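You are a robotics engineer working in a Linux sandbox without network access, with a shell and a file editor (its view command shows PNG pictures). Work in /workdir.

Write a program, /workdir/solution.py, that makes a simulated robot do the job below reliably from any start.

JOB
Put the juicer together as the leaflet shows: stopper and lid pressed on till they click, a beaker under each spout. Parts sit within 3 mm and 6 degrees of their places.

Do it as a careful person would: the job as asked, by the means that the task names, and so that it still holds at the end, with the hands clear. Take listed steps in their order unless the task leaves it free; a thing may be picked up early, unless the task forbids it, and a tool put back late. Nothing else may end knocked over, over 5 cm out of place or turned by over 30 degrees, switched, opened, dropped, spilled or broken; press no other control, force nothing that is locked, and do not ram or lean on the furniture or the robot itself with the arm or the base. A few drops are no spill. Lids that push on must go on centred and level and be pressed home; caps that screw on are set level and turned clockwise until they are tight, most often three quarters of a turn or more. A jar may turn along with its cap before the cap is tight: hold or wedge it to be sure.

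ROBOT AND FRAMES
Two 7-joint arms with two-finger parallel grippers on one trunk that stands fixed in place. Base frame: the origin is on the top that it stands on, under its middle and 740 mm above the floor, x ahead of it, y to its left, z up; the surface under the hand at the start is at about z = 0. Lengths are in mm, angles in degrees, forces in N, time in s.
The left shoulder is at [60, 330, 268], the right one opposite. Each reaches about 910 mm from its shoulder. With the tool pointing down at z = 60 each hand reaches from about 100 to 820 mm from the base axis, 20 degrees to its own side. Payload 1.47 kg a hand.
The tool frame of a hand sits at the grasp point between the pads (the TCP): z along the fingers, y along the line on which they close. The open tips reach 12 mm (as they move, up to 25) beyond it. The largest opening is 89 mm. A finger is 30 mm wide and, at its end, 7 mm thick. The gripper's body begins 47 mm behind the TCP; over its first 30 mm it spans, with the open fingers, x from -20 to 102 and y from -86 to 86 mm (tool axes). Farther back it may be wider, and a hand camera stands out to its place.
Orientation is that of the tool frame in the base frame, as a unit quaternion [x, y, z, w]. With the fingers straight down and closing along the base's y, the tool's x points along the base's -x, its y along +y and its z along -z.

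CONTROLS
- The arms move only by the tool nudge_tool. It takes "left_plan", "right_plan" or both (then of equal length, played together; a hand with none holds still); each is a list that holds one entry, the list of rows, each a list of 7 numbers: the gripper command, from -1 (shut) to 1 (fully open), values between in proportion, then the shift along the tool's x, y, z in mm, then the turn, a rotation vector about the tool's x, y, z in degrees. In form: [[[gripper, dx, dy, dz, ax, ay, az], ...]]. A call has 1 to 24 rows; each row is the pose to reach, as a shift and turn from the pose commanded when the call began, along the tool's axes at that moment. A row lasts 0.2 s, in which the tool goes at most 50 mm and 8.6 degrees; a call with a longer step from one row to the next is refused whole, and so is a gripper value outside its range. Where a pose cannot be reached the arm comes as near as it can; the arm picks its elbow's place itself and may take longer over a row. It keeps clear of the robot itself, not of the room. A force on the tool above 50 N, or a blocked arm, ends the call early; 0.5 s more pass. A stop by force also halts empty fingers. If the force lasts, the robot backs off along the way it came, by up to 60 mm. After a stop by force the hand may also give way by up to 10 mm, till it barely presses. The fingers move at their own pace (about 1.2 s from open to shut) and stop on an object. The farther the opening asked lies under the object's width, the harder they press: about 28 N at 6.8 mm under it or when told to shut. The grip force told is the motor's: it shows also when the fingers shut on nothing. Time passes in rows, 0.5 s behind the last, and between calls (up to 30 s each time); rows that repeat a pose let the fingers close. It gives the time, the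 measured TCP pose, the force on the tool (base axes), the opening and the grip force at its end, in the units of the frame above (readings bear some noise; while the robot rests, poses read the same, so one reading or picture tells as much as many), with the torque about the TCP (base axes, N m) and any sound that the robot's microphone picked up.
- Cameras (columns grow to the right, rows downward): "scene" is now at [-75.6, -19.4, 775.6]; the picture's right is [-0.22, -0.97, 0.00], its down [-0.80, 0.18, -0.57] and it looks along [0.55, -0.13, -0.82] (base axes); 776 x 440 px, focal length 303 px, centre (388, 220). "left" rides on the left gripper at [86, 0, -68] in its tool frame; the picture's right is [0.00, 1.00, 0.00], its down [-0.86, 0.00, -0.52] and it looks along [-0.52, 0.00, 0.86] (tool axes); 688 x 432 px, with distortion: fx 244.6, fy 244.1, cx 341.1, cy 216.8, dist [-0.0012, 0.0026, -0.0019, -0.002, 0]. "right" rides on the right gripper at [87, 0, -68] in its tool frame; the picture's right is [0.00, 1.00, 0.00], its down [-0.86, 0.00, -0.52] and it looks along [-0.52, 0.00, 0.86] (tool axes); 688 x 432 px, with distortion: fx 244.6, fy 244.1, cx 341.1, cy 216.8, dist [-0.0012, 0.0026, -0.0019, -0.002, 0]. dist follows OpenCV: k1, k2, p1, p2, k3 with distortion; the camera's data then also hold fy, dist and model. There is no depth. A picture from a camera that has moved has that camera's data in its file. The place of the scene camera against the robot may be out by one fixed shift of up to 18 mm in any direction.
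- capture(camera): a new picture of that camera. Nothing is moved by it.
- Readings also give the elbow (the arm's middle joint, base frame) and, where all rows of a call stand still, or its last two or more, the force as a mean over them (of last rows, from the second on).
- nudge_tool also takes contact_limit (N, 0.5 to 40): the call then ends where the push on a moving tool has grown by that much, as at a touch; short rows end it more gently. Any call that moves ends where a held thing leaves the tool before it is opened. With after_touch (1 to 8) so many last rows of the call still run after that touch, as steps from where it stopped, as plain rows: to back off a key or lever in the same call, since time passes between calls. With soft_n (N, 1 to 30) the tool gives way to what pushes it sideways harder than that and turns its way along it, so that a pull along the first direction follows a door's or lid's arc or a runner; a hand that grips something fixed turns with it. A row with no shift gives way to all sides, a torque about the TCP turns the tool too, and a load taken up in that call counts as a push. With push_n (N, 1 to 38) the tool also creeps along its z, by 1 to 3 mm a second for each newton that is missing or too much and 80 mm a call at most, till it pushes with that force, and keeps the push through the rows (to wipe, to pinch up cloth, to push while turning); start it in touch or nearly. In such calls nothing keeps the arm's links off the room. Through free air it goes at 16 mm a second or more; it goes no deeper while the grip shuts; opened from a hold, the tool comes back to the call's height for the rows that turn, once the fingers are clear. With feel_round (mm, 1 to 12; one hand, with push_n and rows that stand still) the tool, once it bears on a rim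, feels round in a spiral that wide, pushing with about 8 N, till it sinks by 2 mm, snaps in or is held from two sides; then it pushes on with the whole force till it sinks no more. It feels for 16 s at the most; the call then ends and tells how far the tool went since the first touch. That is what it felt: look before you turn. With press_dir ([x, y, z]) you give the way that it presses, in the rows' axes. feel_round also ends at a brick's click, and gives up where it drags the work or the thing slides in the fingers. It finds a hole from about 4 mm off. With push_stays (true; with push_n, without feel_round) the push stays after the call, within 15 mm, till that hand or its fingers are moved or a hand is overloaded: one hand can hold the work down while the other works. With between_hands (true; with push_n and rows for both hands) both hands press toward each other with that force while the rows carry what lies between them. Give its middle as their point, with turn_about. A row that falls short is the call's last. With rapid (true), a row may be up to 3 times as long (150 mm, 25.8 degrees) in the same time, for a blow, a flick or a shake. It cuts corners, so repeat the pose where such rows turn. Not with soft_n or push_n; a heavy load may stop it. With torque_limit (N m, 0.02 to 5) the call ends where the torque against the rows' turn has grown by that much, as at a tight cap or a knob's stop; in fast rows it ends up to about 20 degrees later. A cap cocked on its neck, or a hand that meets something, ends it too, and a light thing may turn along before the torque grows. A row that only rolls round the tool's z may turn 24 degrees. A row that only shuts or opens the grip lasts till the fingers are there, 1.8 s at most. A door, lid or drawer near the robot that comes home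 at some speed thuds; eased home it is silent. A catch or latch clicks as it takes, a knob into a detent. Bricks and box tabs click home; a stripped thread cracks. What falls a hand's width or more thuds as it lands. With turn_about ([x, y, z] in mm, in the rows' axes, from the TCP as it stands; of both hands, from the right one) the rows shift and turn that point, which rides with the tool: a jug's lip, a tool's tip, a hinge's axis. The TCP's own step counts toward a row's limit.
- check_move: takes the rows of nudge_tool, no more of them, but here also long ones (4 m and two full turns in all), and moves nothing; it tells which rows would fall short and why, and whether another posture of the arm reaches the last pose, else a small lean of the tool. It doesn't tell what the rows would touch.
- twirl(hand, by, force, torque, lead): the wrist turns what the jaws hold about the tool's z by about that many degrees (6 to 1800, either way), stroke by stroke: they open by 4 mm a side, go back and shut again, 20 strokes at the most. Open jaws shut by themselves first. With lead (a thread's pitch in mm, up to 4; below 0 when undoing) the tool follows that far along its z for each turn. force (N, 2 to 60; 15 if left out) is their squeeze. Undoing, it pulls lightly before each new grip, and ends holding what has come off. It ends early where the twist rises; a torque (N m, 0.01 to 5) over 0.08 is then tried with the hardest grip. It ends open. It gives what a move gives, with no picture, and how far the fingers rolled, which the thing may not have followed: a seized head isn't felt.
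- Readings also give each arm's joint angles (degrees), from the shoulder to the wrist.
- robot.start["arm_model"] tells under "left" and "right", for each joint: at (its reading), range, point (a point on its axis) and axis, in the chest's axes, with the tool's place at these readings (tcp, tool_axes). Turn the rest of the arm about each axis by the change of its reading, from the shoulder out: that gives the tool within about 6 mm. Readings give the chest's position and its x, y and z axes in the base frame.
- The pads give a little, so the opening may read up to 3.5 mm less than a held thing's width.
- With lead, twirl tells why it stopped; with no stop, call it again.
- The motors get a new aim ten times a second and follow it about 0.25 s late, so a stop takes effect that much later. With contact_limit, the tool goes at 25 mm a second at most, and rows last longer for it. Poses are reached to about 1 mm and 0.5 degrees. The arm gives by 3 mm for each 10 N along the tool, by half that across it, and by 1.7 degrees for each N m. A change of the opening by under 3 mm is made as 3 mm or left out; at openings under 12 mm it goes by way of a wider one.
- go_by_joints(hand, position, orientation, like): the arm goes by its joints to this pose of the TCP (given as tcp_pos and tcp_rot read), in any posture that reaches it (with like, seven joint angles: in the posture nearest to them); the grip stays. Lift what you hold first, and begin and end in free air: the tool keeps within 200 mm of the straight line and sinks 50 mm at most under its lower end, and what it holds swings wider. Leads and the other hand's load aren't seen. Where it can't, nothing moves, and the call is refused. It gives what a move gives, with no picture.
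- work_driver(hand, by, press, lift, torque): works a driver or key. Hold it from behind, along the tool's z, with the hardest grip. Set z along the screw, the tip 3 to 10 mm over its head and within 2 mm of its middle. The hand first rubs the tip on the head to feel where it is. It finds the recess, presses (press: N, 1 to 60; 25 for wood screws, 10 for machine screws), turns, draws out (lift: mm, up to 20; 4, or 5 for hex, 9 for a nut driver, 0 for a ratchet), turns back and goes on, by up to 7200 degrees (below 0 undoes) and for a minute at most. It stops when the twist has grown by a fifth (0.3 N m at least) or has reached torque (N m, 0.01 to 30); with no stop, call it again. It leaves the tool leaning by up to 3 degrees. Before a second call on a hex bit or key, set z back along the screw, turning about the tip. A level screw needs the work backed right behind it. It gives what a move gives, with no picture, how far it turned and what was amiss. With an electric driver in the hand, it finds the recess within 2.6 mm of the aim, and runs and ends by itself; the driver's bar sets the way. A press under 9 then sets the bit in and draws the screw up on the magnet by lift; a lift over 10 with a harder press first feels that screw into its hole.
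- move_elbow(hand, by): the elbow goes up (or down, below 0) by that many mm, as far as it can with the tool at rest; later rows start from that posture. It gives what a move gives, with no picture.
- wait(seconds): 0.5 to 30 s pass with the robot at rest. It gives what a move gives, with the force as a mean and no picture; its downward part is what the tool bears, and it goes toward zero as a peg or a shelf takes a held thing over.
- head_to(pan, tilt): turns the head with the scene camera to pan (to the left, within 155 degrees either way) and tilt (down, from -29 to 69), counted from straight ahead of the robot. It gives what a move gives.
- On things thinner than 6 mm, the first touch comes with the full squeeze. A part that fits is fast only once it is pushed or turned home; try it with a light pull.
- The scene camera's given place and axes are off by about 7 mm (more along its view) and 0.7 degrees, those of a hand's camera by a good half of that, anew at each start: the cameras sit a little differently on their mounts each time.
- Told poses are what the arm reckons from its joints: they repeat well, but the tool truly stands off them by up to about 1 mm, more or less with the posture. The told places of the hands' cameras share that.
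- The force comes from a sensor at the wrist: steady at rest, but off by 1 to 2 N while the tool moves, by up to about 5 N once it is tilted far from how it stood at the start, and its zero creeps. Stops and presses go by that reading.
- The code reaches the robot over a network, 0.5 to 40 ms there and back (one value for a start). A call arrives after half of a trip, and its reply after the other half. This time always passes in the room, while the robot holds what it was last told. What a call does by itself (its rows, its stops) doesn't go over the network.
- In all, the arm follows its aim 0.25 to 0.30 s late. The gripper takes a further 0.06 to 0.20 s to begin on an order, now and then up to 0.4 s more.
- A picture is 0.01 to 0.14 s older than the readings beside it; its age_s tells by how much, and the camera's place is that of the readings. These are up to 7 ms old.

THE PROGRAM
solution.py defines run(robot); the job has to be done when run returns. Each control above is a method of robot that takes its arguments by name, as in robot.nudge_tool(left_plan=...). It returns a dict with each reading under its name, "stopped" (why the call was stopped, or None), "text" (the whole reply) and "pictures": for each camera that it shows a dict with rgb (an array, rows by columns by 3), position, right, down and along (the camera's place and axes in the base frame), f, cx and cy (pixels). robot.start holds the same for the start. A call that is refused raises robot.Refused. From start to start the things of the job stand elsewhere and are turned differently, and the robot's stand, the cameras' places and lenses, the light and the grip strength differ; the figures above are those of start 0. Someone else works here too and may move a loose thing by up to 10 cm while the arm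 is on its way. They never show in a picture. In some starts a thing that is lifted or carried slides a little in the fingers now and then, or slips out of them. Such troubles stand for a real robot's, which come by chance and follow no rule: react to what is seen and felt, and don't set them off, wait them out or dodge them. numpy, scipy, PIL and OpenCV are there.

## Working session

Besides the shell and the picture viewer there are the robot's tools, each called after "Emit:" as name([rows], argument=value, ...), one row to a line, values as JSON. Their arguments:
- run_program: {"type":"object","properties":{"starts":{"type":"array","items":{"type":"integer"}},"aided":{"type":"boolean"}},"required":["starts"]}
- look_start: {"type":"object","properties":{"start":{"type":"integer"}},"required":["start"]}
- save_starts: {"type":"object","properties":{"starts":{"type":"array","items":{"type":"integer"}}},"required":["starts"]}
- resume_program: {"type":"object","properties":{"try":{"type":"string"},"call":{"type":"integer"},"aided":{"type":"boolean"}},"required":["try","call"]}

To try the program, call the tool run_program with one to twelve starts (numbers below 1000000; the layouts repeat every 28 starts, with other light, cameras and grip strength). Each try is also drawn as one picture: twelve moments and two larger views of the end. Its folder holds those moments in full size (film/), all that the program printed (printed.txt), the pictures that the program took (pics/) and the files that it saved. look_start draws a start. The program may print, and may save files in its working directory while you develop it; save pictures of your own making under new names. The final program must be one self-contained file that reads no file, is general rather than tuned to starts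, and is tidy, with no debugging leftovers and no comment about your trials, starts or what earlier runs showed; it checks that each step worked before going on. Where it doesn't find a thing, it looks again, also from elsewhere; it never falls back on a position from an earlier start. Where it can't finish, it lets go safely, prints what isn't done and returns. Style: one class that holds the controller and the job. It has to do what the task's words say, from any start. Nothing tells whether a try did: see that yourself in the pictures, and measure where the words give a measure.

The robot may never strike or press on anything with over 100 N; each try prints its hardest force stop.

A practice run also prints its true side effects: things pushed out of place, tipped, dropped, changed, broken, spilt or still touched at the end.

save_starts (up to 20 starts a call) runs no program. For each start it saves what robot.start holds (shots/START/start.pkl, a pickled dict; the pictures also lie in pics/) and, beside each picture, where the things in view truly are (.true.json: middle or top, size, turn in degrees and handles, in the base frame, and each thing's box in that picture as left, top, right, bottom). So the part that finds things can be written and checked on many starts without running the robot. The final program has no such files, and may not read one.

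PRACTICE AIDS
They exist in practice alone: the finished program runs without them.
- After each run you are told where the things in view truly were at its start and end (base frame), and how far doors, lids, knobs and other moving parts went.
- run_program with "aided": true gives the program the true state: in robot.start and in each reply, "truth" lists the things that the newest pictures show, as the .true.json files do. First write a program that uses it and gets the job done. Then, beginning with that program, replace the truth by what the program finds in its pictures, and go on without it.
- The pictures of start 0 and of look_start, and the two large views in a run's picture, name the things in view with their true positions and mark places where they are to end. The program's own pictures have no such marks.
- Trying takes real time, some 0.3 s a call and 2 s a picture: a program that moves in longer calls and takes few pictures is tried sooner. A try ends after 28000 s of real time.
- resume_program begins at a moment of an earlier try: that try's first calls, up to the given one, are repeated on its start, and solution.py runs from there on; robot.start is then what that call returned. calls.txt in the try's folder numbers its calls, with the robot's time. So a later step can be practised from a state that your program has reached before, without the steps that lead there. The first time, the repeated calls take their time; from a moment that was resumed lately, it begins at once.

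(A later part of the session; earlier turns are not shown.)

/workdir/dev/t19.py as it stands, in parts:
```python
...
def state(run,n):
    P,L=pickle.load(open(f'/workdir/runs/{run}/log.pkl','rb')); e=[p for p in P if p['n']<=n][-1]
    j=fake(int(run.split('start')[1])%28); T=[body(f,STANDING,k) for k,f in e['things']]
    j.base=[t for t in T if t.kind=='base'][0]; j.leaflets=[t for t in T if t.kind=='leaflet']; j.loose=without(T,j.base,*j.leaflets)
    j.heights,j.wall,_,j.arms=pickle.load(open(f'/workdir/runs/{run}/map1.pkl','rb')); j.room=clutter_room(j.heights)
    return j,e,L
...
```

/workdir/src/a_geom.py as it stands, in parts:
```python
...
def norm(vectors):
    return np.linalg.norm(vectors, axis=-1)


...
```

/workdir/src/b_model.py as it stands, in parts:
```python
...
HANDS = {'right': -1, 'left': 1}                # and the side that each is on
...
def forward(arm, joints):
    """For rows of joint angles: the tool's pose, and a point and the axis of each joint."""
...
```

```bash
cd /workdir && sed -n 441,880p src/d_job.py
```

```text
        """For a part at some poses and sitting so in the tool: costs, and the best ways with and without it."""
        grip, others = GRIPS[part.kind], without(self.things(), part)
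        shell, tools = hand_points(opening, tip_reach(grip.width)), frames @ inverse(places)
        stacked = not on_table(part.kind, frames[0])
        least = 4 if opening == grip.leave and not stacked else 1
        ways = ways_out(tools, frames @ pinches, grip.depth, rise)[:1 if stacked else 2 if len(grip.radii) > 1 else 4]

        def rubbing(chosen, paths):
            points = carry(inverse(frames[chosen, None]) @ paths, shell)
            return tightness(distance(points, part.kind, pose(), 5).min((1, 2), initial=5), 1, 5)

        still = self.rate(hand, tools[:, None], shell, others, least)
        still[still < UNFIT] += rubbing(still < UNFIT, tools[still < UNFIT, None])
        loaded, empty = np.tile(still + UNFIT, (2, len(ways), 1))
        for number, way in enumerate(ways):
            chosen = (still < UNFIT) & (np.maximum(loaded.min(0), empty.min(0)) > still + 3 + number)
            if chosen.any():
                shifts = pose(way[chosen])
                cost = self.rate(hand, shifts @ tools[chosen, None], shell, others, least) + number
                empty[number, chosen] = cost + rubbing(chosen, shifts @ tools[chosen, None])
                if not stacked:
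                    load = carry(shifts @ frames[chosen, None], part_points(part.kind)).reshape(len(cost), -1, 3)
                    cost += np.minimum(self.crowding(load, 0, others + self.fixtures, -2, 10), 60)
                loaded[number, chosen] = cost
        each = np.arange(len(tools))
        return np.maximum(loaded.min(0), empty.min(0)), ways[loaded.argmin(0), each], ways[empty.argmin(0), each]

    def grasp_costs(self, part, frame, rise, opening):
        """The cost of each of a part's grasps at a pose, by hand."""
        options = grasps(part)
        frames = np.tile(frame, (len(options.tools), 1, 1))
        return np.array([self.rate_ways(hand, part, frames, inverse(options.tools), options.pinches, rise, opening)[0]
                         for hand in HANDS]) + (options.leans / 30) ** 2

    def setting_costs(self, part, goal):
        return self.grasp_costs(part, seat(goal), goal.rise, GRIPS[part.kind].leave)

    def taking_costs(self, part):
        """Grasps like those that have failed count for worse."""
        cost = self.grasp_costs(part, part.pose, self.pick_rise(part), GRIPS[part.kind].come)
        tools = grasps(part).tools
        for hand, tool in part.failed:
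            cost[list(HANDS).index(hand)] += 4 + 15 * (norm(tools[:, :3, :3] - tool[:3, :3]).max(1) < 0.45)
        return cost + [[2 * (hand != self.hand)] for hand in HANDS]

    def pick_rise(self, part):
        return PICK_RISE if on_table(part.kind, part.pose) else self.goal.rise

    def free_spots(self, part, near):
        """Stops on the bare table, the roomiest and nearest to a place first."""
        grid = np.mgrid[160:560:20, -700:500:20, 20:21].reshape(3, -1).T.astype(float)
        room = np.min([distance(grid, thing.kind, thing.pose, 200)
                       for thing in without(self.things(), part) + self.fixtures] + [self.clutter_distance(grid)], 0)
        room -= norm(part_points(part.kind)[:, :2]).max()
        merit = np.where(room > 12, np.minimum(room, 70) - 0.2 * norm(grid[:, :2] - near), -np.inf)
        spots = []
        while len(spots) < 5 and np.isfinite(merit.max()):
            spots.append(grid[merit.argmax(), :2])
            merit[norm(grid[:, :2] - spots[-1]) < 70] = -np.inf
        return [table_goal(*place, yaw) for place in spots for yaw in range(0, PERIOD.get(part.kind, 90), 90)]

    def plan(self, part, goal):
        """The hand and grasp that bring a part to its goal, or to a stop from where that can be done."""
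        taking, setting = self.taking_costs(part), self.setting_costs(part, goal)
        D.log('plan', part.kind, 'taking', taking.min(1), 'setting', setting.min(1))  #D
        if part.kind == 'beaker' and goal.final and setting.min() > 20:
            starts = [(push.cost + 10, stop, self.setting_costs(part, stop)) for push, stop in self.push_starts(part)]
            D.log('  push starts', [(round(c), round(s.min())) for c, _, s in starts])  #D
            _, goal, setting = min([(0, goal, setting)] + starts, key=lambda entry: entry[0] + entry[2].min())
        best, enough = best_grasp(part.kind, taking, setting), taking.min() + setting.min() + 30
        for stop in self.free_spots(part, MIDDLE) if max(taking.min(), setting.min()) < UNFIT else ():
            if best.cost < enough:
                break
            there = self.setting_costs(part, stop)
            first = best_grasp(part.kind, taking, there)
            first.cost = max(first.cost, best_grasp(part.kind, there, setting).cost) + 15
            D.log('  stop', seat(stop)[:2, 3], first.cost)  #D
            if first.cost < best.cost:
                best, goal = first, stop
        D.log('  ->', best.hand, round(best.cost, 1), 'lean', grasps(part).leans[best.index], goal.final)  #D
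        if best.cost >= UNFIT:
            raise RuntimeError(f'no hand can bring the {part.kind} to its place')
        return best, goal

    def best_push(self, part, places, tools, opening):
        """The cheapest of some pushes, each given by the part's poses before and after and the tool's pose after."""
        others, shell = without(self.things(), part), hand_points(opening)
        back = places[:, 0, :3, 3] - places[:, 1, :3, 3]
        back *= 1 + 14 / norm(back)[:, None]
        paths = pose(np.stack([0 * back, back / 2, back, back + (0, 0, 40), back + (0, 0, 80)], 1)) @ tools[:, None]
        cost = self.either_hand(paths, shell, others) + norm(back) / 20
        for frames, poses, least in ((places[:, 1:], paths[:, :1], -4), (places[:, :1], paths[:, 2:], 4)):
            cost += UNFIT * (distance(carry(inverse(frames) @ poses, shell), part.kind, pose(), 10).min((1, 2)) < least)
        swept = carry(np.linspace(places[:, 0], places[:, 1], 4, axis=1), part_points(part.kind))
        cost += np.minimum(self.crowding(swept.reshape(len(tools), -1, 3), 0, others, 1, 8), UNFIT)
        side, best = np.unravel_index(cost.argmin(), cost.shape)
        return Record(cost=cost.min(), hand=list(HANDS)[side], path=paths[best], opening=opening, end=places[best, 1])

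    def plan_push(self, part, place):
        """The way to push a beaker from a place to its goal. The fingers centre it if it stands a little aside."""
        target = seat(self.goal)[:3, 3]
        length, bearing = norm((target - place)[:2]), np.degrees(np.arctan2(*(target - place)[1::-1]))
        headings = [bearing + turn for turn in range(-45, 46, 15) if length * abs(np.sin(np.radians(turn))) < 2.5]
        places = [upright(*target[:2], 0, heading) @ upright(x=[-length - 0.1, 0]) for heading in headings]
        tools = [push_poses(target, heading) for heading in headings]
        return self.best_push(part, np.repeat(places, len(PUSH.leans), 0), np.concatenate(tools), PUSH.opening)

    def plan_shove(self, holder):
        """The way to push the stopper's holder off the beakers' places with the shut fingers; None if it is off."""
        beakers = carry(self.beaker_places(), circle(26, 8, count=72)).reshape(-1, 3)
        if distance(beakers, 'holder', holder.pose).min() > 4:
            return None
        places, tools = [], []
        for start in holder.pose @ upright(yaw=np.arange(0, 360, 90)):
            clear = [end for end in start @ upright(x=np.arange(SHOVE, 0, -2))
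                     if distance(beakers, 'holder', end).min() > 4]
            for end in clear[-8:][:1]:
                for (heading, behind), lean in product(((0, 15), (90, 8), (180, 15), (270, 8)), (0, -15, 15)):
                    places.append([start, end])
                    tools.append(end @ tool_pose((-22.5 - behind, 0, 9), heading, lean) @ upright(z=-tip_reach(0)))
        return self.best_push(holder, np.array(places), np.array(tools), 0) if places else None

    def push_starts(self, part):
        """The best few stops from which a beaker can be pushed to its goal, each with that push."""
        places = np.vstack([circle(length, 0, *seat(self.goal)[:2, 3], 24) for length in (25, 45, 70)])
        room = np.min([distance(places + (0, 0, 50), thing.kind, thing.pose)
                       for thing in without(self.things(), part) + self.fixtures], 0)
        starts = [(self.plan_push(part, place), table_goal(*place[:2])) for place in places[room > 36]]
        return sorted((start for start in starts if start[0].cost < UNFIT), key=lambda start: start[0].cost)[:8]

    # ------------------------------------------------------------ taking and setting down

    def holds(self):
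        return self.gap(self.held.hand) > 0.6 * GRIPS[self.held.part.kind].width

    def check_hold(self):
        if not self.holds():
            raise RuntimeError(f'the {self.held.part.kind} slipped out of the fingers')

    def still_there(self, part, planned):
        """Looks at a part that the hand is coming for. If it is not where it was, backs out and finds it."""
        picture = self.look(self.hand)
        seen = self.track(picture, part, doubt(part), 6)
        moved = twist(inverse(planned) @ part.pose)
        if seen is not False and norm(moved[:3]) < 8 and norm(moved[3:]) < 8:
            return True
        self.back_out()
        if not seen:
            self.find_again(part, picture)
        return False

    def take(self, part, hand, index):
        """Takes a part with a grasp. Gives False if it does not stand where the grasp was chosen."""
        grip, planned, options = GRIPS[part.kind], part.pose, grasps(part)
        grasp, pinch = options.tools[index], options.pinches[index]
        _, (way_out,), (way_in,) = self.rate_ways(hand, part, planned[None], inverse(grasp)[None], pinch[None],
                                                  self.pick_rise(part), grip.come)
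        part.failed.append((hand, grasp))
        self.travel(hand, pose(way_in[5]) @ planned @ grasp, grip.come)
        for stage in ((5, 3), (3, 1, 0)):
            if not self.still_there(part, planned):
                part.failed.pop()
                return False
            if not self.feel_along(hand, pose(way_in[list(stage)]) @ part.pose @ grasp):
                raise RuntimeError(f'the fingers met something on their way to the {part.kind}')
        self.grip(hand, 0)
        if abs(self.gap(hand) - grip.width) > 3.5:
            self.grip(hand, min(max(grip.come, self.gap(hand) + 10), WIDE))
            raise RuntimeError(f'the fingers did not close on the {part.kind}')
        self.held = Record(part=part, hand=hand, place=inverse(grasp), pinch=pinch)
        part.failed.pop()
        part.pressed = False
        if not self.leave(hand, self.aim[hand], way_out):
            raise RuntimeError(f'the {part.kind} did not come away')
        return True

    def holding_at(self, goal, turn):
        """The tool's pose with the held part at a goal, turned so about its axis."""
        return seat(goal) @ upright(yaw=turn) @ inverse(self.held.place)

    def carry_over(self, goal):
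        """Brings the held part over a goal. Gives its turn there, the way in and the way out."""
        hand, part = self.held.hand, self.held.part
        turns = np.arange(0, 360, PERIOD.get(part.kind, 15))
        places, pinches = (np.tile(frame, (len(turns), 1, 1)) for frame in (self.held.place, self.held.pinch))
        cost, ways_in, ways_back = self.rate_ways(hand, part, seat(goal) @ upright(yaw=turns), places, pinches,
                                                  goal.rise, GRIPS[part.kind].leave)
        best = cost.argmin()
        D.log('carry', part.kind, round(cost.min(), 1), 'turn', turns[best], ways_in[best, 3], ways_back[best, 3])  #D
        if cost[best] >= UNFIT:
            raise RuntimeError(f'the {part.kind} cannot be set down there as it sits in the fingers')
        self.travel(hand, pose(ways_in[best, 5]) @ self.holding_at(goal, turns[best]), 0)
        return turns[best], ways_in[best], ways_back[best]

    def line_up(self, goal):
        """Looks at the held part and its goal, and moves till the one hovers right over the other."""
        hand, chosen = self.held.hand, None
        for _ in range(8):
            picture = self.look(hand)
            self.check_hold()
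            self.see_held(picture)
            if chosen:
                if goal.final and self.see_juicer(picture) and goal.support is not self.base:
                    self.track(picture, goal.support, RIDING, 1)
                target = pose(chosen[1][5]) @ self.holding_at(goal, chosen[0])
                change = twist(inverse(self.aim[hand]) @ target)
                if norm(change[:3]) < 15 and norm(change[3:]) < 8:
                    if self.glide(hand, target) and norm(change[:3]) < 4 and norm(change[3:]) < 2.5:
                        return chosen
                    continue
            chosen = self.carry_over(goal)
        raise RuntimeError(f'the {self.held.part.kind} does not come to rest over its place')

    def set_down(self, goal):
        """Brings the held part to a goal, feels it go home, and lets go."""
        hand, part = self.held.hand, self.held.part
        proud = SNAP_TRAVEL.get(part.kind, 0) * goal.final
        for aside in TRIES:
            turn, way_in, way_out = self.line_up(goal)
            home = pose((*aside, 0)) @ self.holding_at(goal, turn)
            if self.feel_along(hand, pose([way_in[5], way_in[3], (0, 0, proud + 6)][not any(aside):]) @ home):
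                self.feel_along(hand, [raised(home, -6)], 1.5, 4)
            self.check_hold()
            short = self.tool(hand)[:3, 3] - home[:3, 3]
            D.log('set', part.kind, 'aside', aside, 'short', short, self.reading[hand + '_contact_force'])  #D
            if part.clicked or (norm(short[:2]) < 4 and -4 < short[2] < proud + 5.5):
                break
            self.back_out()
        else:
            raise RuntimeError(f'the {part.kind} does not go into its place')
        if part.kind == 'stopper' and goal.final:
            self.press(hand, part, 30)
        self.grip(hand, GRIPS[part.kind].leave)
        self.held = None
        put(part, seat(goal) @ upright(yaw=turn))
        self.leave(hand, self.aim[hand], way_out)

    def press(self, hand, part, most):
        """Pushes down in small steps till a part clicks or the force has grown by so much, and eases off."""
        rest, start = self.lift_force(hand), self.aim[hand]
        for depth in np.arange(2, 40, 2):
            if part.clicked or self.lift_force(hand) - rest > most or self.tool(hand)[2, 3] < start[2, 3] - 12:
                break
            self.glide(hand, raised(start, -depth))
            D.log('  press', self.tool(hand)[2, 3].round(1), round(self.lift_force(hand) - rest, 1))  #D
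        self.glide(hand, raised(start, self.tool(hand)[2, 3] - start[2, 3]), 6)

    def press_on(self, part):
        """Presses a part home with the finger tips, in its middle."""
        opening, top, headings = PRESSES[part.kind]
        tools = part.pose @ tool_pose((0, 0, top + tip_reach(opening)), headings)
        paths = raised(tools[:, None], np.linspace(3, 75, 4))
        cost = self.either_hand(paths, hand_points(opening), self.things())
        side, best = np.unravel_index(cost.argmin(), cost.shape)
        if cost.min() >= UNFIT:
            raise RuntimeError(f'no hand reaches the {part.kind} to press it')
        self.travel(list(HANDS)[side], paths[best, -1], opening)
        part.pressed = True
        if self.feel_along(self.hand, [raised(tools[best], 8)]):
            self.glide(self.hand, raised(tools[best], -5), 1.5, touch=4)
            D.log('press_on', round(self.tool(self.hand)[2, 3] - tools[best, 2, 3], 1))  #D
            self.press(self.hand, part, 36)
        self.back_out()

    def push(self, part, push):
        """Pushes a thing as planned. Gives False if it or the juicer does not stand where it was."""
        before, planned = self.base.pose, part.pose
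        self.travel(push.hand, push.path[-1], push.opening)
        self.see_juicer(self.look(push.hand))
        shift = self.base.pose @ inverse(before)
        if norm((shift @ push.end - push.end)[:3, 3]) > 4 or not self.still_there(part, planned):
            return False
        path = shift @ push.path
        if not (self.feel_along(push.hand, path[[4, 2]]) and self.feel_along(push.hand, path[:1], 3)):
            raise RuntimeError(f'the hand met something while pushing the {part.kind}')
        put(part, shift @ push.end)
        self.back_out()
        return True

    def recover(self):
        """After a failed step: backs out, sets down what is still held, and finds the part again."""
        self.back_out()
        for stop in self.free_spots(self.held.part, self.tool(self.hand)[:2, 3]) if self.held else ():
            if self.held and self.holds():
                try:
                    self.set_down(stop)
                except RuntimeError:
                    self.back_out()
        if self.held:
            self.let_go()
        if any(part is self.part for part in self.loose):
            self.find_again(self.part)

    def let_go(self):
        """Opens the fingers where the hand is, after lowering what they hold till it stands on something."""
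        hand, part = self.held.hand, self.held.part
        if self.holds():
            self.feel_along(hand, [raised(self.aim[hand], -self.aim[hand][2, 3])])
            self.grip(hand, min(self.gap(hand) + 12, WIDE))
        frame = self.tool(hand) @ self.held.place
        self.held = None
        put(part, upright(*middle(part.kind, frame)[:2], 0, yaw_of(frame)))
        self.back_out()

    # ------------------------------------------------------------ the steps

    def begin(self, step):
        """Sets a step's goal, and its part: the loose one of that kind that is nearest."""
        kind, support, offset, rise = step
        while not (self.base and any(part.kind == kind for part in self.loose)):
            if self.tours >= 6:
                raise RuntimeError(f'the {kind if self.base else "base"} is not to be seen')
            self.survey()
        support = next(thing for thing in self.things() if thing.kind == support)
        self.goal = Record(support=support, offset=offset, rise=rise, final=True)
        self.part = min((part for part in self.loose if part.kind == kind),
                        key=lambda part: norm(part.pose[:2, 3] - seat(self.goal)[:2, 3]))
        return self.part

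    def is_home(self, part, limit):
        error = inverse(seat(self.goal)) @ part.pose
        turn = wrap(yaw_of(error)) * (PERIOD.get(part.kind) == 360)
        return norm(error[:2, 3]) < limit and abs(error[2, 3]) < limit and tilt_of(error) < 4 and abs(turn) < 5

    def measure(self, part, pictures):
        """Measures how a part that was let go stands to the juicer. Gives whether the pictures show that."""
        standing, places = on_table(part.kind, part.pose), []
        for picture in pictures:
            if (self.see_juicer(picture) or not standing) and self.track(picture, part, doubt(part), 5):
                places.append(inverse(self.base.pose) @ part.pose)
        if places:
            places[-1][:3, 3] = np.mean([place[:3, 3] for place in places], 0)
            put(part, self.base.pose @ places[-1])
        D.measured(self, part, places)  #D
        return bool(places)

    def bring(self, part):
        """Brings a part to its goal or nearer to it. Gives whether it should now be there."""
        near = norm(part.pose[:2, 3] - seat(self.goal)[:2, 3]) < 90
        if part.kind == 'beaker' and near and tilt_of(part.pose) < 5:
            push = self.plan_push(part, part.pose[:3, 3])
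            D.log('push', push.hand, round(push.cost, 1), (seat(self.goal) - part.pose)[:2, 3])  #D
            if push.cost < UNFIT:
                return self.push(part, push)
        grasp, goal = self.plan(part, self.goal)
        if not self.take(part, grasp.hand, grasp.index):
            return False
        self.set_down(goal)
        return goal.final or part.kind == 'beaker'

    def built_in(self, part):
        """Whether the juicer, as it will stand when a part is wanted, leaves a hand much less room for it."""
        loose, now, built = self.loose, self.taking_costs(part).min(), {'base': self.base}
        for kind, support, offset, _ in STEPS[:[step[0] for step in STEPS].index(part.kind)]:
            built[kind] = body(built[support].pose @ pose(offset), KNOWN, kind)
        self.loose = [thing for thing in loose if thing.kind not in built] + without(built.values(), self.base)
        later = self.taking_costs(part).min()
        self.loose = loose
        D.log('built in', part.kind, round(now), round(later))  #D
        return now < min(later - 25, UNFIT)

    def make_room(self):
        """Moves one thing that would be in the juicer's way or be boxed in by it. Gives whether there was any."""
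        for part in without(self.loose, self.part):
            push = part.kind == 'holder' and self.plan_shove(part)
            if push and push.cost < UNFIT:
                self.part, self.goal = part, table_goal(*push.end[:2, 3])
                self.push(part, push)
                return True
            if part.kind != 'holder' and apart(part, self.base) < 450 and self.built_in(part):
                for stop in self.free_spots(part, MIDDLE)[:1]:
                    self.part, self.goal = part, stop
                    self.bring(part)
                    return True
        return False

    def attempt(self, step, number):
        """One go at a step. Gives whether the part is then in its place."""
        part = self.begin(step)
        if number < 5 and not self.placed and self.make_room():
            return False
        limit = min(0.2 * number, 1.2) + (1.5 if part.kind == 'beaker' else 3)
        if not part.clicked and (part.pressed or not self.is_home(part, limit)) and not self.bring(part):
            return False
        if not (part.clicked or (part.kind != 'beaker' and self.measure(part, [self.look(self.hand)]))
                or self.measure(part, self.views_of(part, 2))):
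            self.find_again(part)
            return False
        for _ in range(2):
            if part.kind in SNAP_TRAVEL and not part.clicked and self.is_home(part, limit + 2):
                self.press_on(part)
        if not (part.clicked if part.kind in SNAP_TRAVEL else self.is_home(part, limit)):
            return False
        self.loose = without(self.loose, part)
        self.placed[step] = part
        if part.kind != 'beaker':
            put(part, upright(*seat(self.goal)[:3, 3], yaw_of(part.pose)))
            self.base.riders.append(part)
        return True

    def do_step(self, step):
        """Tries a step till it is done. Gives whether it is."""
        troubled = False
        for number in range(14):
            try:
                if troubled:
                    self.recover()
                troubled = False
                if self.attempt(step, number):
                    D.stage(self, step[0])  #D
                    return True
            except RuntimeError as trouble:
                print(f'{step[0]}: {trouble}')
                D.trouble(self, trouble)  #D
                troubled = True
        return False

    def run(self):
        """Does the steps in their order, checks the first beaker again, and leaves the hands clear."""
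        done = all(self.do_step(step) for step in STEPS)
        if done:
            self.loose.append(self.placed.pop(STEPS[-2]))
            done = self.do_step(STEPS[-2])
        print('The juicer is put together.' if done else
              'Not done: ' + ', '.join(step[0] for step in STEPS if step not in self.placed))
        try:
            self.back_out()
            if self.held:
                self.recover()
            for hand in (self.hand, OTHER[self.hand]):
                self.park(hand)
        except RuntimeError as trouble:
            print(f'The hands are not parked: {trouble}')


def run(robot):
    JuicerJob(robot).run()
```

```bash
cd /workdir && cat dev/dbg.py dev/build.py dev/t8.py dev/ed.py dev/lg.sh; cat dev/t19.py dev/t20.py; ls dev
```

```text
import os, time, pickle, sys
os.environ['OMP_NUM_THREADS']='1'
cv2.setNumThreads(1)
np.set_printoptions(precision=1,suppress=True,linewidth=200,legacy='1.25')
class D:
    n=0; t0=time.time(); pics=[]; land=[]; fails=0; out=None; stages=[]
    def log(*a):
        D.out=D.out or open('dbg.txt','w'); print(f'[{D.n}]',*a,file=D.out,flush=True)
    def call(j,c,a):
        D.n+=1; r=j.reading
        if r.get('stopped') and 'as much as was asked' not in r['stopped']: D.log('STOPPED',c,r['stopped'],j.tool(j.hand)[:3,3])
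        if r.get('heard'): D.log('heard',r['heard'])
    def route(h,c,i,j):
        if c>40: D.log('route',h,round(c,1),i,j-5)
    def landed(j,h,q=None):
        e=twist(j.tool(h)@inverse(j.aim[h])); e[:3]=j.tool(h)[:3,3]-j.aim[h][:3,3]; D.land.append((D.n,h,q is not None,e,j.joints(h),j.reading[h+'_contact_force'],j.tool(h)))
        if norm(e[:2])>2.5 or (q is not None and abs(q-j.joints(h)).max()>20): D.log('LANDED',h,e,j.joints(h),q)
    def look(j,p):
        D.n+=1; p.n=D.n; p.gap=j.gap(p.hand)
        D.pics.append(dict(n=D.n,hand=p.hand,tool=p.tool,gap=p.gap,mount=p.mount.pose.copy(),things=[(t.kind,t.pose.copy()) for t in j.things()],held=j.held and (j.held.part.kind,j.held.place.copy(),j.held.pinch),table=j.table.get(p.hand)))
    def note(p,kind,frame,tag,fit):
        next(e for e in D.pics if e['n']==p.n).setdefault('fits',[]).append((kind,frame.copy(),tag,fit))
    def tracked(j,p,t,before,fit,w):
        D.log('track',t.kind+'+'*bool(t.riders),p.hand[0],f'[{p.n}] fit {fit:.2f} w {w:.0f}',twist(inverse(before)@t.pose)); D.note(p,t.kind,t.pose,'track',fit)
    def held(j,p,exp,tag,f):
        h=j.held; D.log('held',h.part.kind,f'gap {p.gap} {tag} {f:.2f}',twist(inverse(exp@h.pinch)@h.part.pose@h.pinch)); D.note(p,h.part.kind,h.part.pose,tag,f)
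    def show(t): return f'{t.fit:.2f}@{middle(t.kind,t.pose)}t{tilt_of(t.pose):.0f}'
    def recognised(j,part,c): D.log('recognise',part.kind,*map(D.show,c))
    def measured(j,part,places):
        e=inverse(seat(j.goal))@part.pose; D.log('sits',part.kind,len(places),e[:3,3],f'tilt {tilt_of(e):.1f} turn {yaw_of(e):.1f}')
    def surveyed(j,c):
        D.log('survey wall',j.wall,{h:twist(m.pose) for h,m in j.mounts.items()})
        for t in j.things():
            if t in () or any(t is x for x in c): D.log('    ',t.kind,D.show(t),round(float(yaw_of(t.pose)),1),'next',[round(float(x.fit),2) for x in c if x.kind==t.kind and not any(x is y for y in j.things())])
        for t in j.leaflets: D.log('    ',t.kind,t.pose[:2,3],round(float(yaw_of(t.pose)),1))
        pickle.dump((j.heights,j.wall,[(t.kind,t.pose) for t in j.things()],j.arms),open(f'map{j.tours}.pkl','wb'))
    def trouble(j,t):
        D.fails+=1; D.log('TROUBLE',t); D.save()
        if D.fails>MAXFAIL: raise SystemError('too many troubles')
    def save(): pickle.dump((D.pics,D.land),open('log.pkl','wb'))
    def stage(j,s):
        D.log('== done',s,'clock',j.reading['clock'],'real',round(time.time()-D.t0),'cpu',round(time.process_time())); D.save()
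        D.log('   base',j.base.pose[:2,3],round(float(yaw_of(j.base.pose)),2))
        if s==STOPAFTER: raise SystemError('stop')
MAXFAIL=5; STOPAFTER=None
_run=run
def run(robot):
    try: _run(robot)
    except SystemError as e: print('ABORT',e)
    finally: D.save()
import sys,glob,re
s=''.join(open(f).read() for f in sorted(glob.glob('/workdir/src/[a-e]_*.py')))
if 'final' in sys.argv: s=''.join(l for l in s.splitlines(True) if not l.rstrip().endswith('#D'))
else: s+='\n'+open('/workdir/dev/dbg.py').read()+'\n'+'\n'.join(sys.argv[1:])+'\n'
s=re.sub(r'\n{4,}','\n\n\n',s)
open('/workdir/solution.py','w').write(s); compile(s,'solution.py','exec'); print(len(s.splitlines()),'lines')
from dv import *
import dv
np.set_printoptions(precision=0,legacy='1.25')
V='-v' in sys.argv
class D:
    log=staticmethod(lambda *a: V and print('      ',*a))
dv.D=D
class R: pass
def fake(L):
    r=R(); r.start=TR.start(L); j=JuicerJob(r); T=true_things(L)
    j.base=[t for t in T if t.kind=='base'][0]; j.loose=without(T,j.base)
    G=np.moveaxis(np.mgrid[GROUND],0,-1); H=np.zeros(G.shape[:2])
    for t in TR.things(L):
        if t['name']=='stopper holder': j.loose.append(body(upright(*t['centre'][:2],0,t['yaw']),STANDING,'holder'))
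        elif t['name']=='leaflet': j.leaflets.append(body(upright(*t['centre'][:2],0,t['yaw']+90)@upright(-96.5)@LEANING,STANDING,'leaflet'))
        elif t['name'] not in NAMES:
            l=(np.dstack([G,0*H])-[*t['centre'][:2],0])@upright(yaw=t['yaw'])[:3,:3]
            m=(abs(l[...,0])<t['size'][0]/2+8)&(abs(l[...,1])<t['size'][1]/2+8); H[m]=np.maximum(H[m],np.clip((l[m][:,1]/t['size'][1]+0.5),0,1)*t['size'][2]+10 if t['name']=='leaflet' else t['foot_top_z'][1]+10)
    H[footprints(j.things()+j.fixtures,20)]=0; j.heights=H; j.wall=745; j.room=clutter_room(H)
    real=[f for f in sorted(glob.glob('/workdir/runs/*/map1.pkl')) if int(f.split('start')[1].split('/')[0])%28==L]
    if real: j.heights,j.wall=pickle.load(open(real[-1],'rb'))[:2]; j.heights[footprints(j.leaflets,20)]=0; j.room=clutter_room(j.heights)
    j.real=bool(real); return j
if __name__=='__main__':
  for L in [int(a) for a in sys.argv[1:] if a!='-v']:
    j=fake(L); out=[]; t0=time.time()
    j.begin(STEPS[0])
    for p in without(j.loose,j.part):
        if p.kind=='holder':
            q=j.plan_shove(p)
            if q: out.append(f'SHOVE{q.hand[0]}{q.cost:.0f}{(q.end-p.pose)[:2,3]}'); p.pose=q.end
        elif apart(p,j.base)<450 and j.built_in(p):
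            stop=j.free_spots(p,MIDDLE)[0]; g,goal=j.plan(p,stop); out.append(f'EARLY {p.kind}{g.cost:.0f}{seat(goal)[:2,3]}'); p.pose=seat(goal)
    for st in STEPS:
        part=j.begin(st); o=st[0][:4]+':'
        for n in range(3):
            try:
                if part.kind=='beaker' and norm(part.pose[:2,3]-seat(j.goal)[:2,3])<90:
                    p=j.plan_push(part,part.pose[:3,3])
                    if p.cost<UNFIT: o+=f'PUSH{p.hand[0]}{p.cost:.0f}'; j.hand=p.hand; break
                g,goal=j.plan(part,j.goal); o+=f'{g.hand[0]}{g.cost:.0f}/{grasps(part).leans[g.index]}'; j.hand=g.hand
                if goal.final: break
                o+='>'; part.pose=seat(goal)
            except RuntimeError as e: o+='XXXXX'; break
        out.append(o); part.pose=seat(j.goal); j.loose=without(j.loose,part); j.placed[st]=part
    print(L,'R'*j.real,*out,f'{time.time()-t0:.0f}s',flush=True)
A,B,C,J=('/workdir/src/'+f for f in ('a_geom.py','b_model.py','c_vis.py','d_job.py'))
def sub(f,a,b):
    s=open(f).read(); assert s.count(a)==1,(f,a,s.count(a)); open(f,'w').write(s.replace(a,b))
def cut(f,a,z,b):
    s=open(f).read(); assert s.count(a)==1,(f,a,s.count(a)); i=s.index(a); k=s.index(z,i+1); open(f,'w').write(s[:i]+b+s[k:])
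#!/bin/bash
# lg.sh run from to : compact log
awk -v a=$2 -v b=$3 '{n=substr($1,2)+0} n>=a && n<=b' runs/$1/dbg.txt | grep -v "  press\|   stop \|slid 0\|  base \[" | sed -e 's/  */ /g; s/-0\. /0 /g; s/-0\.\]/0]/g; s/ 0\. / 0 /g; s/ 0\. / 0 /g' | cut -c1-${4:-150}
from t13 import *
def state(run,n):
    P,L=pickle.load(open(f'/workdir/runs/{run}/log.pkl','rb')); e=[p for p in P if p['n']<=n][-1]
    j=fake(int(run.split('start')[1])%28); T=[body(f,STANDING,k) for k,f in e['things']]
    j.base=[t for t in T if t.kind=='base'][0]; j.leaflets=[t for t in T if t.kind=='leaflet']; j.loose=without(T,j.base,*j.leaflets)
    j.heights,j.wall,_,j.arms=pickle.load(open(f'/workdir/runs/{run}/map1.pkl','rb')); j.room=clutter_room(j.heights)
    return j,e,L
if __name__=='__main__':
    j,e,L=state('016_start62',556)
    for l in L:
        if 553<=l[0]<=567:
            R=rooms(j,'right',l[6][None],hand_points(56),j.things()); print(l[0],l[6][:3,3],np.array(l[4]),l[5],{k:round(float(v[0])) for k,v in R.items() if v[0]<25})
    mont([overlay(runpic('016_start62',n),[j.base],full=True,size=688,draw=False) for n in (555,561,569,595)])
from dv import *
def heldpic(run,n,size=330,pad=60):
    p=runpic(run,n); k,pl,pinch=p.e['held']; t=body(p.tool@pl,STANDING,k)
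    im=overlay(p,[t],[],size,pad)
    return im
if __name__=='__main__':
    mont([heldpic('016_start'+a.split(':')[0],int(a.split(':')[1])) for a in sys.argv[1:]],cols=4,gamma=1)
__pycache__
build.py
dbg.py
dv.py
ed.py
exp_drag.py
exp_push.py
exp_self.py
kin0.py
lg.sh
lib0.py
m1.py
m2.py
m3.py
m4.py
mont.py
old
t1.py
t10.py
t11.py
t12.py
t13.py
t14.py
t15.py
t16.py
t17.py
t18.py
t19.py
t2.py
t20.py
t21.py
t3.py
t4.py
t5.py
t6.py
t7.py
t8.py
t9.py
truth.py
vis0.py
x5.json
```

```bash
cd /workdir && cat dev/dv.py dev/t13.py dev/mont.py dev/truth.py dev/t21.py; OMP_NUM_THREADS=1 python3 dev/build.py "MAXFAIL=7"
```

```text
import sys,json,glob,os,time,pickle
sys.path.insert(0,'/workdir/dev')
for _f in sorted(glob.glob('/workdir/src/[a-e]_*.py')): exec(compile(open(_f).read(),_f,'exec'),globals())
from mont import mont
import truth as TR
np.set_printoptions(precision=2,suppress=True,linewidth=160)
NAMES={'juicer base':'base','juicer bowl':'bowl','wiper cage':'cage','strainer':'strainer','auger':'auger','pusher':'pusher','beaker':'beaker','spout stopper':'stopper','juicer lid':'lid'}
OFF={'base':(0,5.4),'bowl':(1,8),'lid':(0,5.5)}
def true_things(L):
    out=[]
    for t in (TR.things(L) if isinstance(L,int) else L):
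        k=NAMES.get(t['name'])
        if k: out.append(body(upright(t['centre'][0],t['centre'][1],t['foot_top_z'][0],t['yaw'])@upright(*(-np.array(OFF.get(k,(0,0))))),STANDING,k))
    return out
CAM=np.eye(4); CAM[:3,:3]=Rotation.from_matrix(np.array([[0,1,0],[-0.857,0,-0.515],[-0.515,0,0.857]]).T).as_matrix(); CAM[:3,3]=[86.5,0,-68]; CAM=CAM@pose([0.04,-0.25,0.67],[-0.15,0,0])
def load(f,mounts,gap=88.8):
    d=json.load(open(f[:-4]+'.json')); d['rgb']=cv2.imread(f)[...,::-1]; h=f[:-4].split('_')[-1]
    T=pose(d['position']); T[:3,:3]=np.array([d['right'],d['down'],d['along']]).T
    p=develop(d,h,T@inverse(CAM),gap,mounts.setdefault(h,body(pose(),MOUNT))); p.name=f.split('/')[-1][:-4]; p.rgb=d['rgb']; return p
def colourise(ps):
    for h in {p.hand for p in ps}:
        t=table_colour([p for p in ps if p.hand==h])
        for p in ps:
            if p.hand==h: p.colours=colour_maps(p.image,t); p.table=t
def overlay(p,ts,others=(),size=450,pad=10,full=False,draw=True,gamma=0.7):
    uv=np.vstack([trace(p,t.pose,*edges_in_sight(p,t,list(ts)+list(others)))[0] for t in ts])
    if full or len(uv)<3: lo=np.zeros(2,int); hi=np.array(p.image.shape[1::-1])
    else: lo=np.maximum(uv.min(0)-pad,0).astype(int); hi=np.minimum(uv.max(0)+pad,p.image.shape[1::-1]).astype(int)
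    k=size/max(hi-lo)
    im=cv2.resize(p.rgb[lo[1]:hi[1],lo[0]:hi[0],::-1],None,fx=k,fy=k,interpolation=cv2.INTER_CUBIC)
    im=((im/255.)**gamma*255).astype(np.uint8)
    if draw:
        for q in uv: cv2.circle(im,tuple((((q-lo+0.5)*k-0.5)*16).astype(int)),14,(255,255,0),-1,cv2.LINE_AA,4)
    cv2.putText(im,p.name,(2,12),0,0.45,(0,255,255),1)
    return im
def runpic(run,n):
    """picture n of a debug run with its logged state"""
    P,L=pickle.load(open(f'/workdir/runs/{run}/log.pkl','rb')); i=[p['n'] for p in P].index(n); e=P[i]; f=sorted(glob.glob(f'/workdir/runs/{run}/pics/*.png'),key=lambda f:int(f.split('/')[-1].split('_')[0]))[3+i]
    M={e['hand']:body(e['mount'],MOUNT)}; p=load(f,M,e['gap']); p.tool=e['tool']; p.e=e
    if e['table'] is not None: p.colours=colour_maps(p.image,e['table'])
    p.things=[body(f,STANDING,k) for k,f in e['things']]; p.name=run[4:]+f' [{n}]'
    return p
from t8 import *
def rooms(j,hand,tools,shell,things):
    """per tool pose: dict of rooms"""
    arm=j.arms[hand]; q,m=solve(arm,tools); st=strain(arm,q,m); P=carry(tools,shell); S=link_spheres(arm,q)[:,5:]; Rr=LINK_RADII[5:]
    R={'reach':np.where(st<UNFIT,50,-50)}
    for tag,p,r in (('h',P,0),('a',S,Rr)):
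        R[tag+'.clut']=(j.clutter_distance(p)-r).min(1)+8
        for t in things: R[tag+'.'+t.kind+str(int(t.pose[1,3]))]=(distance(p,t.kind,t.pose,150)-r).min(1)-(1 if tag=='h' else 6)
        o=j.arms[OTHER[hand]]
        for n,v in (('tab',p[...,2]-2),('wall',j.wall-4-p[...,0]),('sh',norm(p-arm.points[1])-106),('post',distance(p,'post',pose(),200)-6),('col',distance(p,'column',arm.foot,200)-18),('ocol',distance(p,'column',o.foot,200)-50),('oarm',np.min([norm(p-c)-x-50 for c,x in zip(o.waiting,LINK_RADII)],0))):
            R[tag+'.'+n]=(v-r).min(1)
    return R
def why(j,tools,shell,things,label=lambda i:i,top=2):
    for hand in HANDS:
        R=rooms(j,hand,tools,shell,things); M=np.array(list(R.values())); w=M.min(0)
        for i in np.argsort(-w)[:top]: print('    ',hand,label(i),{k:round(float(v[i])) for k,v in R.items() if v[i]<15})
def upto(L,n):
    j=fake(L)
    for st in STEPS[:n]:
        part=j.begin(st); part.pose=seat(j.goal); j.loose=without(j.loose,part); j.placed[st]=part
    return j,j.begin(STEPS[n])
def why_grasp(j,part,frame,opening):
    o=grasps(part); g=GRIPS[part.kind]; print('  ',part.kind,frame[:3,3])
    why(j,frame@o.tools,hand_points(opening,tip_reach(g.width)),without(j.things(),part),lambda i:(o.leans[i],int(yaw_of(frame@o.pinches[i]))))
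def why_push(j,part):
    t=seat(j.goal)[:3,3]; T=np.concatenate([push_poses(t,h) for h in HEADINGS]); print('   push to',t)
    why(j,T,hand_points(PUSH.opening),without(j.things(),part),lambda i:(HEADINGS[i//10],PUSH.leans[i%10]),3)
if __name__=='__main__':
    j,p=upto(25,8); why_grasp(j,p,p.pose,74); print([(t['name'],t['centre']) for t in TR.things(25) if t['centre'][1]>380])
    j,p=upto(8,8); why_push(j,p); why_grasp(j,p,seat(j.goal),68)
    j,p=upto(0,7); why_push(j,p); why_grasp(j,p,seat(j.goal),68)
    for L in (22,25):
        j,p=upto(L,1); why_grasp(j,p,p.pose,40); j.placed={}; why_grasp(j,p,p.pose,40)
import cv2,glob,sys,numpy as np
def mont(fs,out='/workdir/pics/a.png',cols=2,crop=None,k=1,gamma=0.8):
    ims=[]
    for f in fs:
        im=cv2.imread(f) if isinstance(f,str) else f
        if crop: im=im[crop[1]:crop[3],crop[0]:crop[2]]
        im=((im/255.)**gamma*255).astype(np.uint8)
        if k!=1: im=cv2.resize(im,None,fx=k,fy=k,interpolation=cv2.INTER_CUBIC if k>1 else cv2.INTER_AREA)
        if isinstance(f,str): cv2.putText(im,f.split('/')[-1][:-4],(4,14),0,0.5,(0,255,255),1)
        ims.append(im)
    H=max(i.shape[0] for i in ims);W=max(i.shape[1] for i in ims)
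    ims=[np.pad(i,((0,H-i.shape[0]),(0,W-i.shape[1]),(0,0))) for i in ims]
    while len(ims)%cols: ims.append(ims[0]*0)
    cv2.imwrite(out,np.vstack([np.hstack(ims[i:i+cols]) for i in range(0,len(ims),cols)]))
import json,pickle,glob,numpy as np
def things(s):
    out=[]
    for c in ['scene','right','left']:
        for t in json.load(open(f'/workdir/shots/{s}/pics/000_{c}.true.json'))['things']:
            if not any(o['name']==t['name'] and np.allclose(o['centre'],t['centre'],atol=2) for o in out): out.append(t)
    return out
def start(s): return pickle.load(open(f'/workdir/shots/{s}/start.pkl','rb'))
from dv import *
def heldpic(run,n,size=440,pad=15):
    p=runpic(run,n); k,pl,pinch=p.e['held']; t=body(p.tool@pl,STANDING,k)
    return overlay(p,[t],[],size,pad)
def first(r,k): return int([l for l in open(f'/workdir/runs/016_start{r}/dbg.txt') if f'held {k}' in l][0].split(']')[0][1:])
mont([heldpic(f'016_start{r}',first(r,k)) for r,k in ((62,'lid'),(63,'lid'),(81,'lid'),(60,'auger'),(76,'pusher'),(80,'beaker'))],cols=3,gamma=1)
1855 lines
```

View /workdir/start0/pics/000_scene.png

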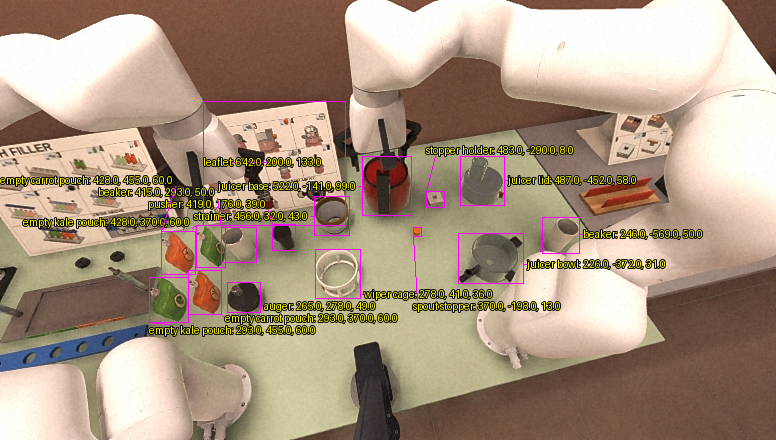

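```bash
cd /workdir && grep -h REFUSED runs/01[56]*/dbg.txt | sed 's/^\[[0-9]*\]//' | cut -c1-330 | sort | uniq -c | sort -rn | head -8; grep -h LANDED runs/016*/dbg.txt | cut -c1-200 | head -20; cd dev; cat > t22.py <<'E'
from t19 import *
for run in ('016_start81','016_start60'):
    j,e,L=state(run,10**6)
    for h in HANDS:
        l=[x for x in L if x[1]==h]; q=np.array([x[4] for x in l]); T=np.array([x[6] for x in l]); F=forward(j.arms[h],q)[0]
        d=norm(F[:,:3,3]-T[:,:3,3]); print(run,h,len(l),np.percentile(d,[50,90,100]).round(2).tolist(), 'j3',np.percentile(abs(q[:,2]),[50,90,100]))
print(j.arms['right'].limits.T, j.arms['right'].points[:2])
E
OMP_NUM_THREADS=1 python3 t22.py
```

```text
     43  REFUSED it found no way there; nothing moved
[17] LANDED left [ 0.3 -0.2 -0.4 -0.1 -0.  -0.2] [-34.1  -2.2  16.8  89.3   0.8  92.9  12.5] [-13.4  -2.2  -3.2  89.3  -0.2  92.9  13.4]
[103] LANDED right [ 0.2  2.6  8.   0.4 -0.2  0.3] [ 26.3  19.    2.5  99.2   0.7  60.6 -29.3] None
[104] LANDED right [ 0.3  3.2  9.1  0.3 -0.3  0.3] [ 26.4  19.1   2.5  99.3   0.7  60.4 -29.3] None
[97] LANDED right [ 2.6  2.1 11.4  0.3 -0.8 -0. ] [ 36.1 -22.6  -1.6 145.9   3.3  54.    9.9] None
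[98] LANDED right [ 3.5  2.5 13.   0.4 -1.  -0. ] [ 36.1 -22.6  -1.7 146.1   3.4  53.6   9.8] None
[99] LANDED right [ 3.9  3.2 13.7  0.5 -0.9 -0. ] [ 36.1 -22.4  -1.7 146.1   3.5  53.3   9.7] None
[100] LANDED right [ 1.9  2.9 10.4  0.3 -0.4  0.1] [ 36.2 -21.8  -1.7 146.4   3.7  53.1   9.5] None
[101] LANDED right [ 2.2  3.1 12.2  0.3 -0.5  0.1] [ 36.2 -21.8  -1.7 146.5   3.7  52.8   9.6] None
[102] LANDED right [ 2.9  3.4 13.8  0.5 -0.6  0.1] [ 36.2 -21.7  -1.7 146.6   3.7  52.5   9.6] None
[103] LANDED right [ 4.1  4.1 14.8  0.6 -0.8  0.1] [ 36.2 -21.6  -1.7 146.7   3.8  52.    9.4] None
[104] LANDED right [ 2.7  2.9 10.8  0.2 -0.3 -0. ] [ 36.1 -21.   -1.7 147.1   3.7  51.6   9.6] None
[105] LANDED right [-2.6 -0.2  1.2 -0.3  0.3  0.2] [ 36.1 -21.8  -1.5 147.4   3.6  52.9   9.6] None
[18] LANDED left [-0.6  0.3  0.  -0.   0.2 -0.2] [ 11.2  -2.5  19.7  91.2   0.9  91.1 120.7] [ 31.6  -2.2   0.   91.1   0.   91.1 121.6]
[139] LANDED right [-11.9  92.4 -74.3  -0.2   0.1  44.8] [ 64.1  -2.6   7.2 128.8   0.3  53.9  86.2] [ 64.6 -23.1   0.  135.9   0.   67.2 124.6]
[163] LANDED right [-22.9  58.9 -14.4   0.7  -0.1  -2.6] [ 49.1 -18.6   0.5 126.8   0.6  71.3 -17.4] [ 40.8 -23.5   0.  128.4   0.1  75.2 -28.5]
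[92] LANDED right [ 2.6  2.2 12.7  1.1  0.   0.1] [65.6 20.4  3.3 98.8 -7.6 58.8 35.2] None
[510] LANDED right [ 2.7  2.   0.5  0.2 -0.2  0.4] [ 19.4 -20.5  -2.7 172.  -20.1  66.2 -13.2] None
[511] LANDED right [ 1.8  2.5 -0.3  0.  -0.   0.1] [ 23.7  -3.9   1.2 156.4 -13.7  66.3  -9.9] None
[513] LANDED right [ 2.7  2.1  0.2  0.  -0.   0.1] [ 24.  -17.8   1.8 152.8 -11.7  83.5 -13.8] None
[597] LANDED left [ 4.1 -5.6 -1.4  1.6 -0.2  0.1] [-55.5  21.9  -0.9  60.4  -0.4  96.3  33.6] [-57.1  25.    0.   55.1  -0.   99.9  32.9]
016_start81 right 265 [0.57, 0.96, 1.32] j3 [ 2.  6. 16.]
016_start81 left 45 [0.58, 0.9, 1.01] j3 [ 3. 12. 20.]
016_start60 right 282 [0.61, 0.99, 1.68] j3 [1. 4. 9.]
016_start60 left 13 [0.59, 1.06, 1.36] j3 [ 2. 14. 20.]
[[-175. -116. -175.   -3. -175.  -95. -175.]
 [ 175.  118.  175.  181.  175.  178.  175.]] [[  60. -330.  268.]
 [  60. -330.  268.]]
```

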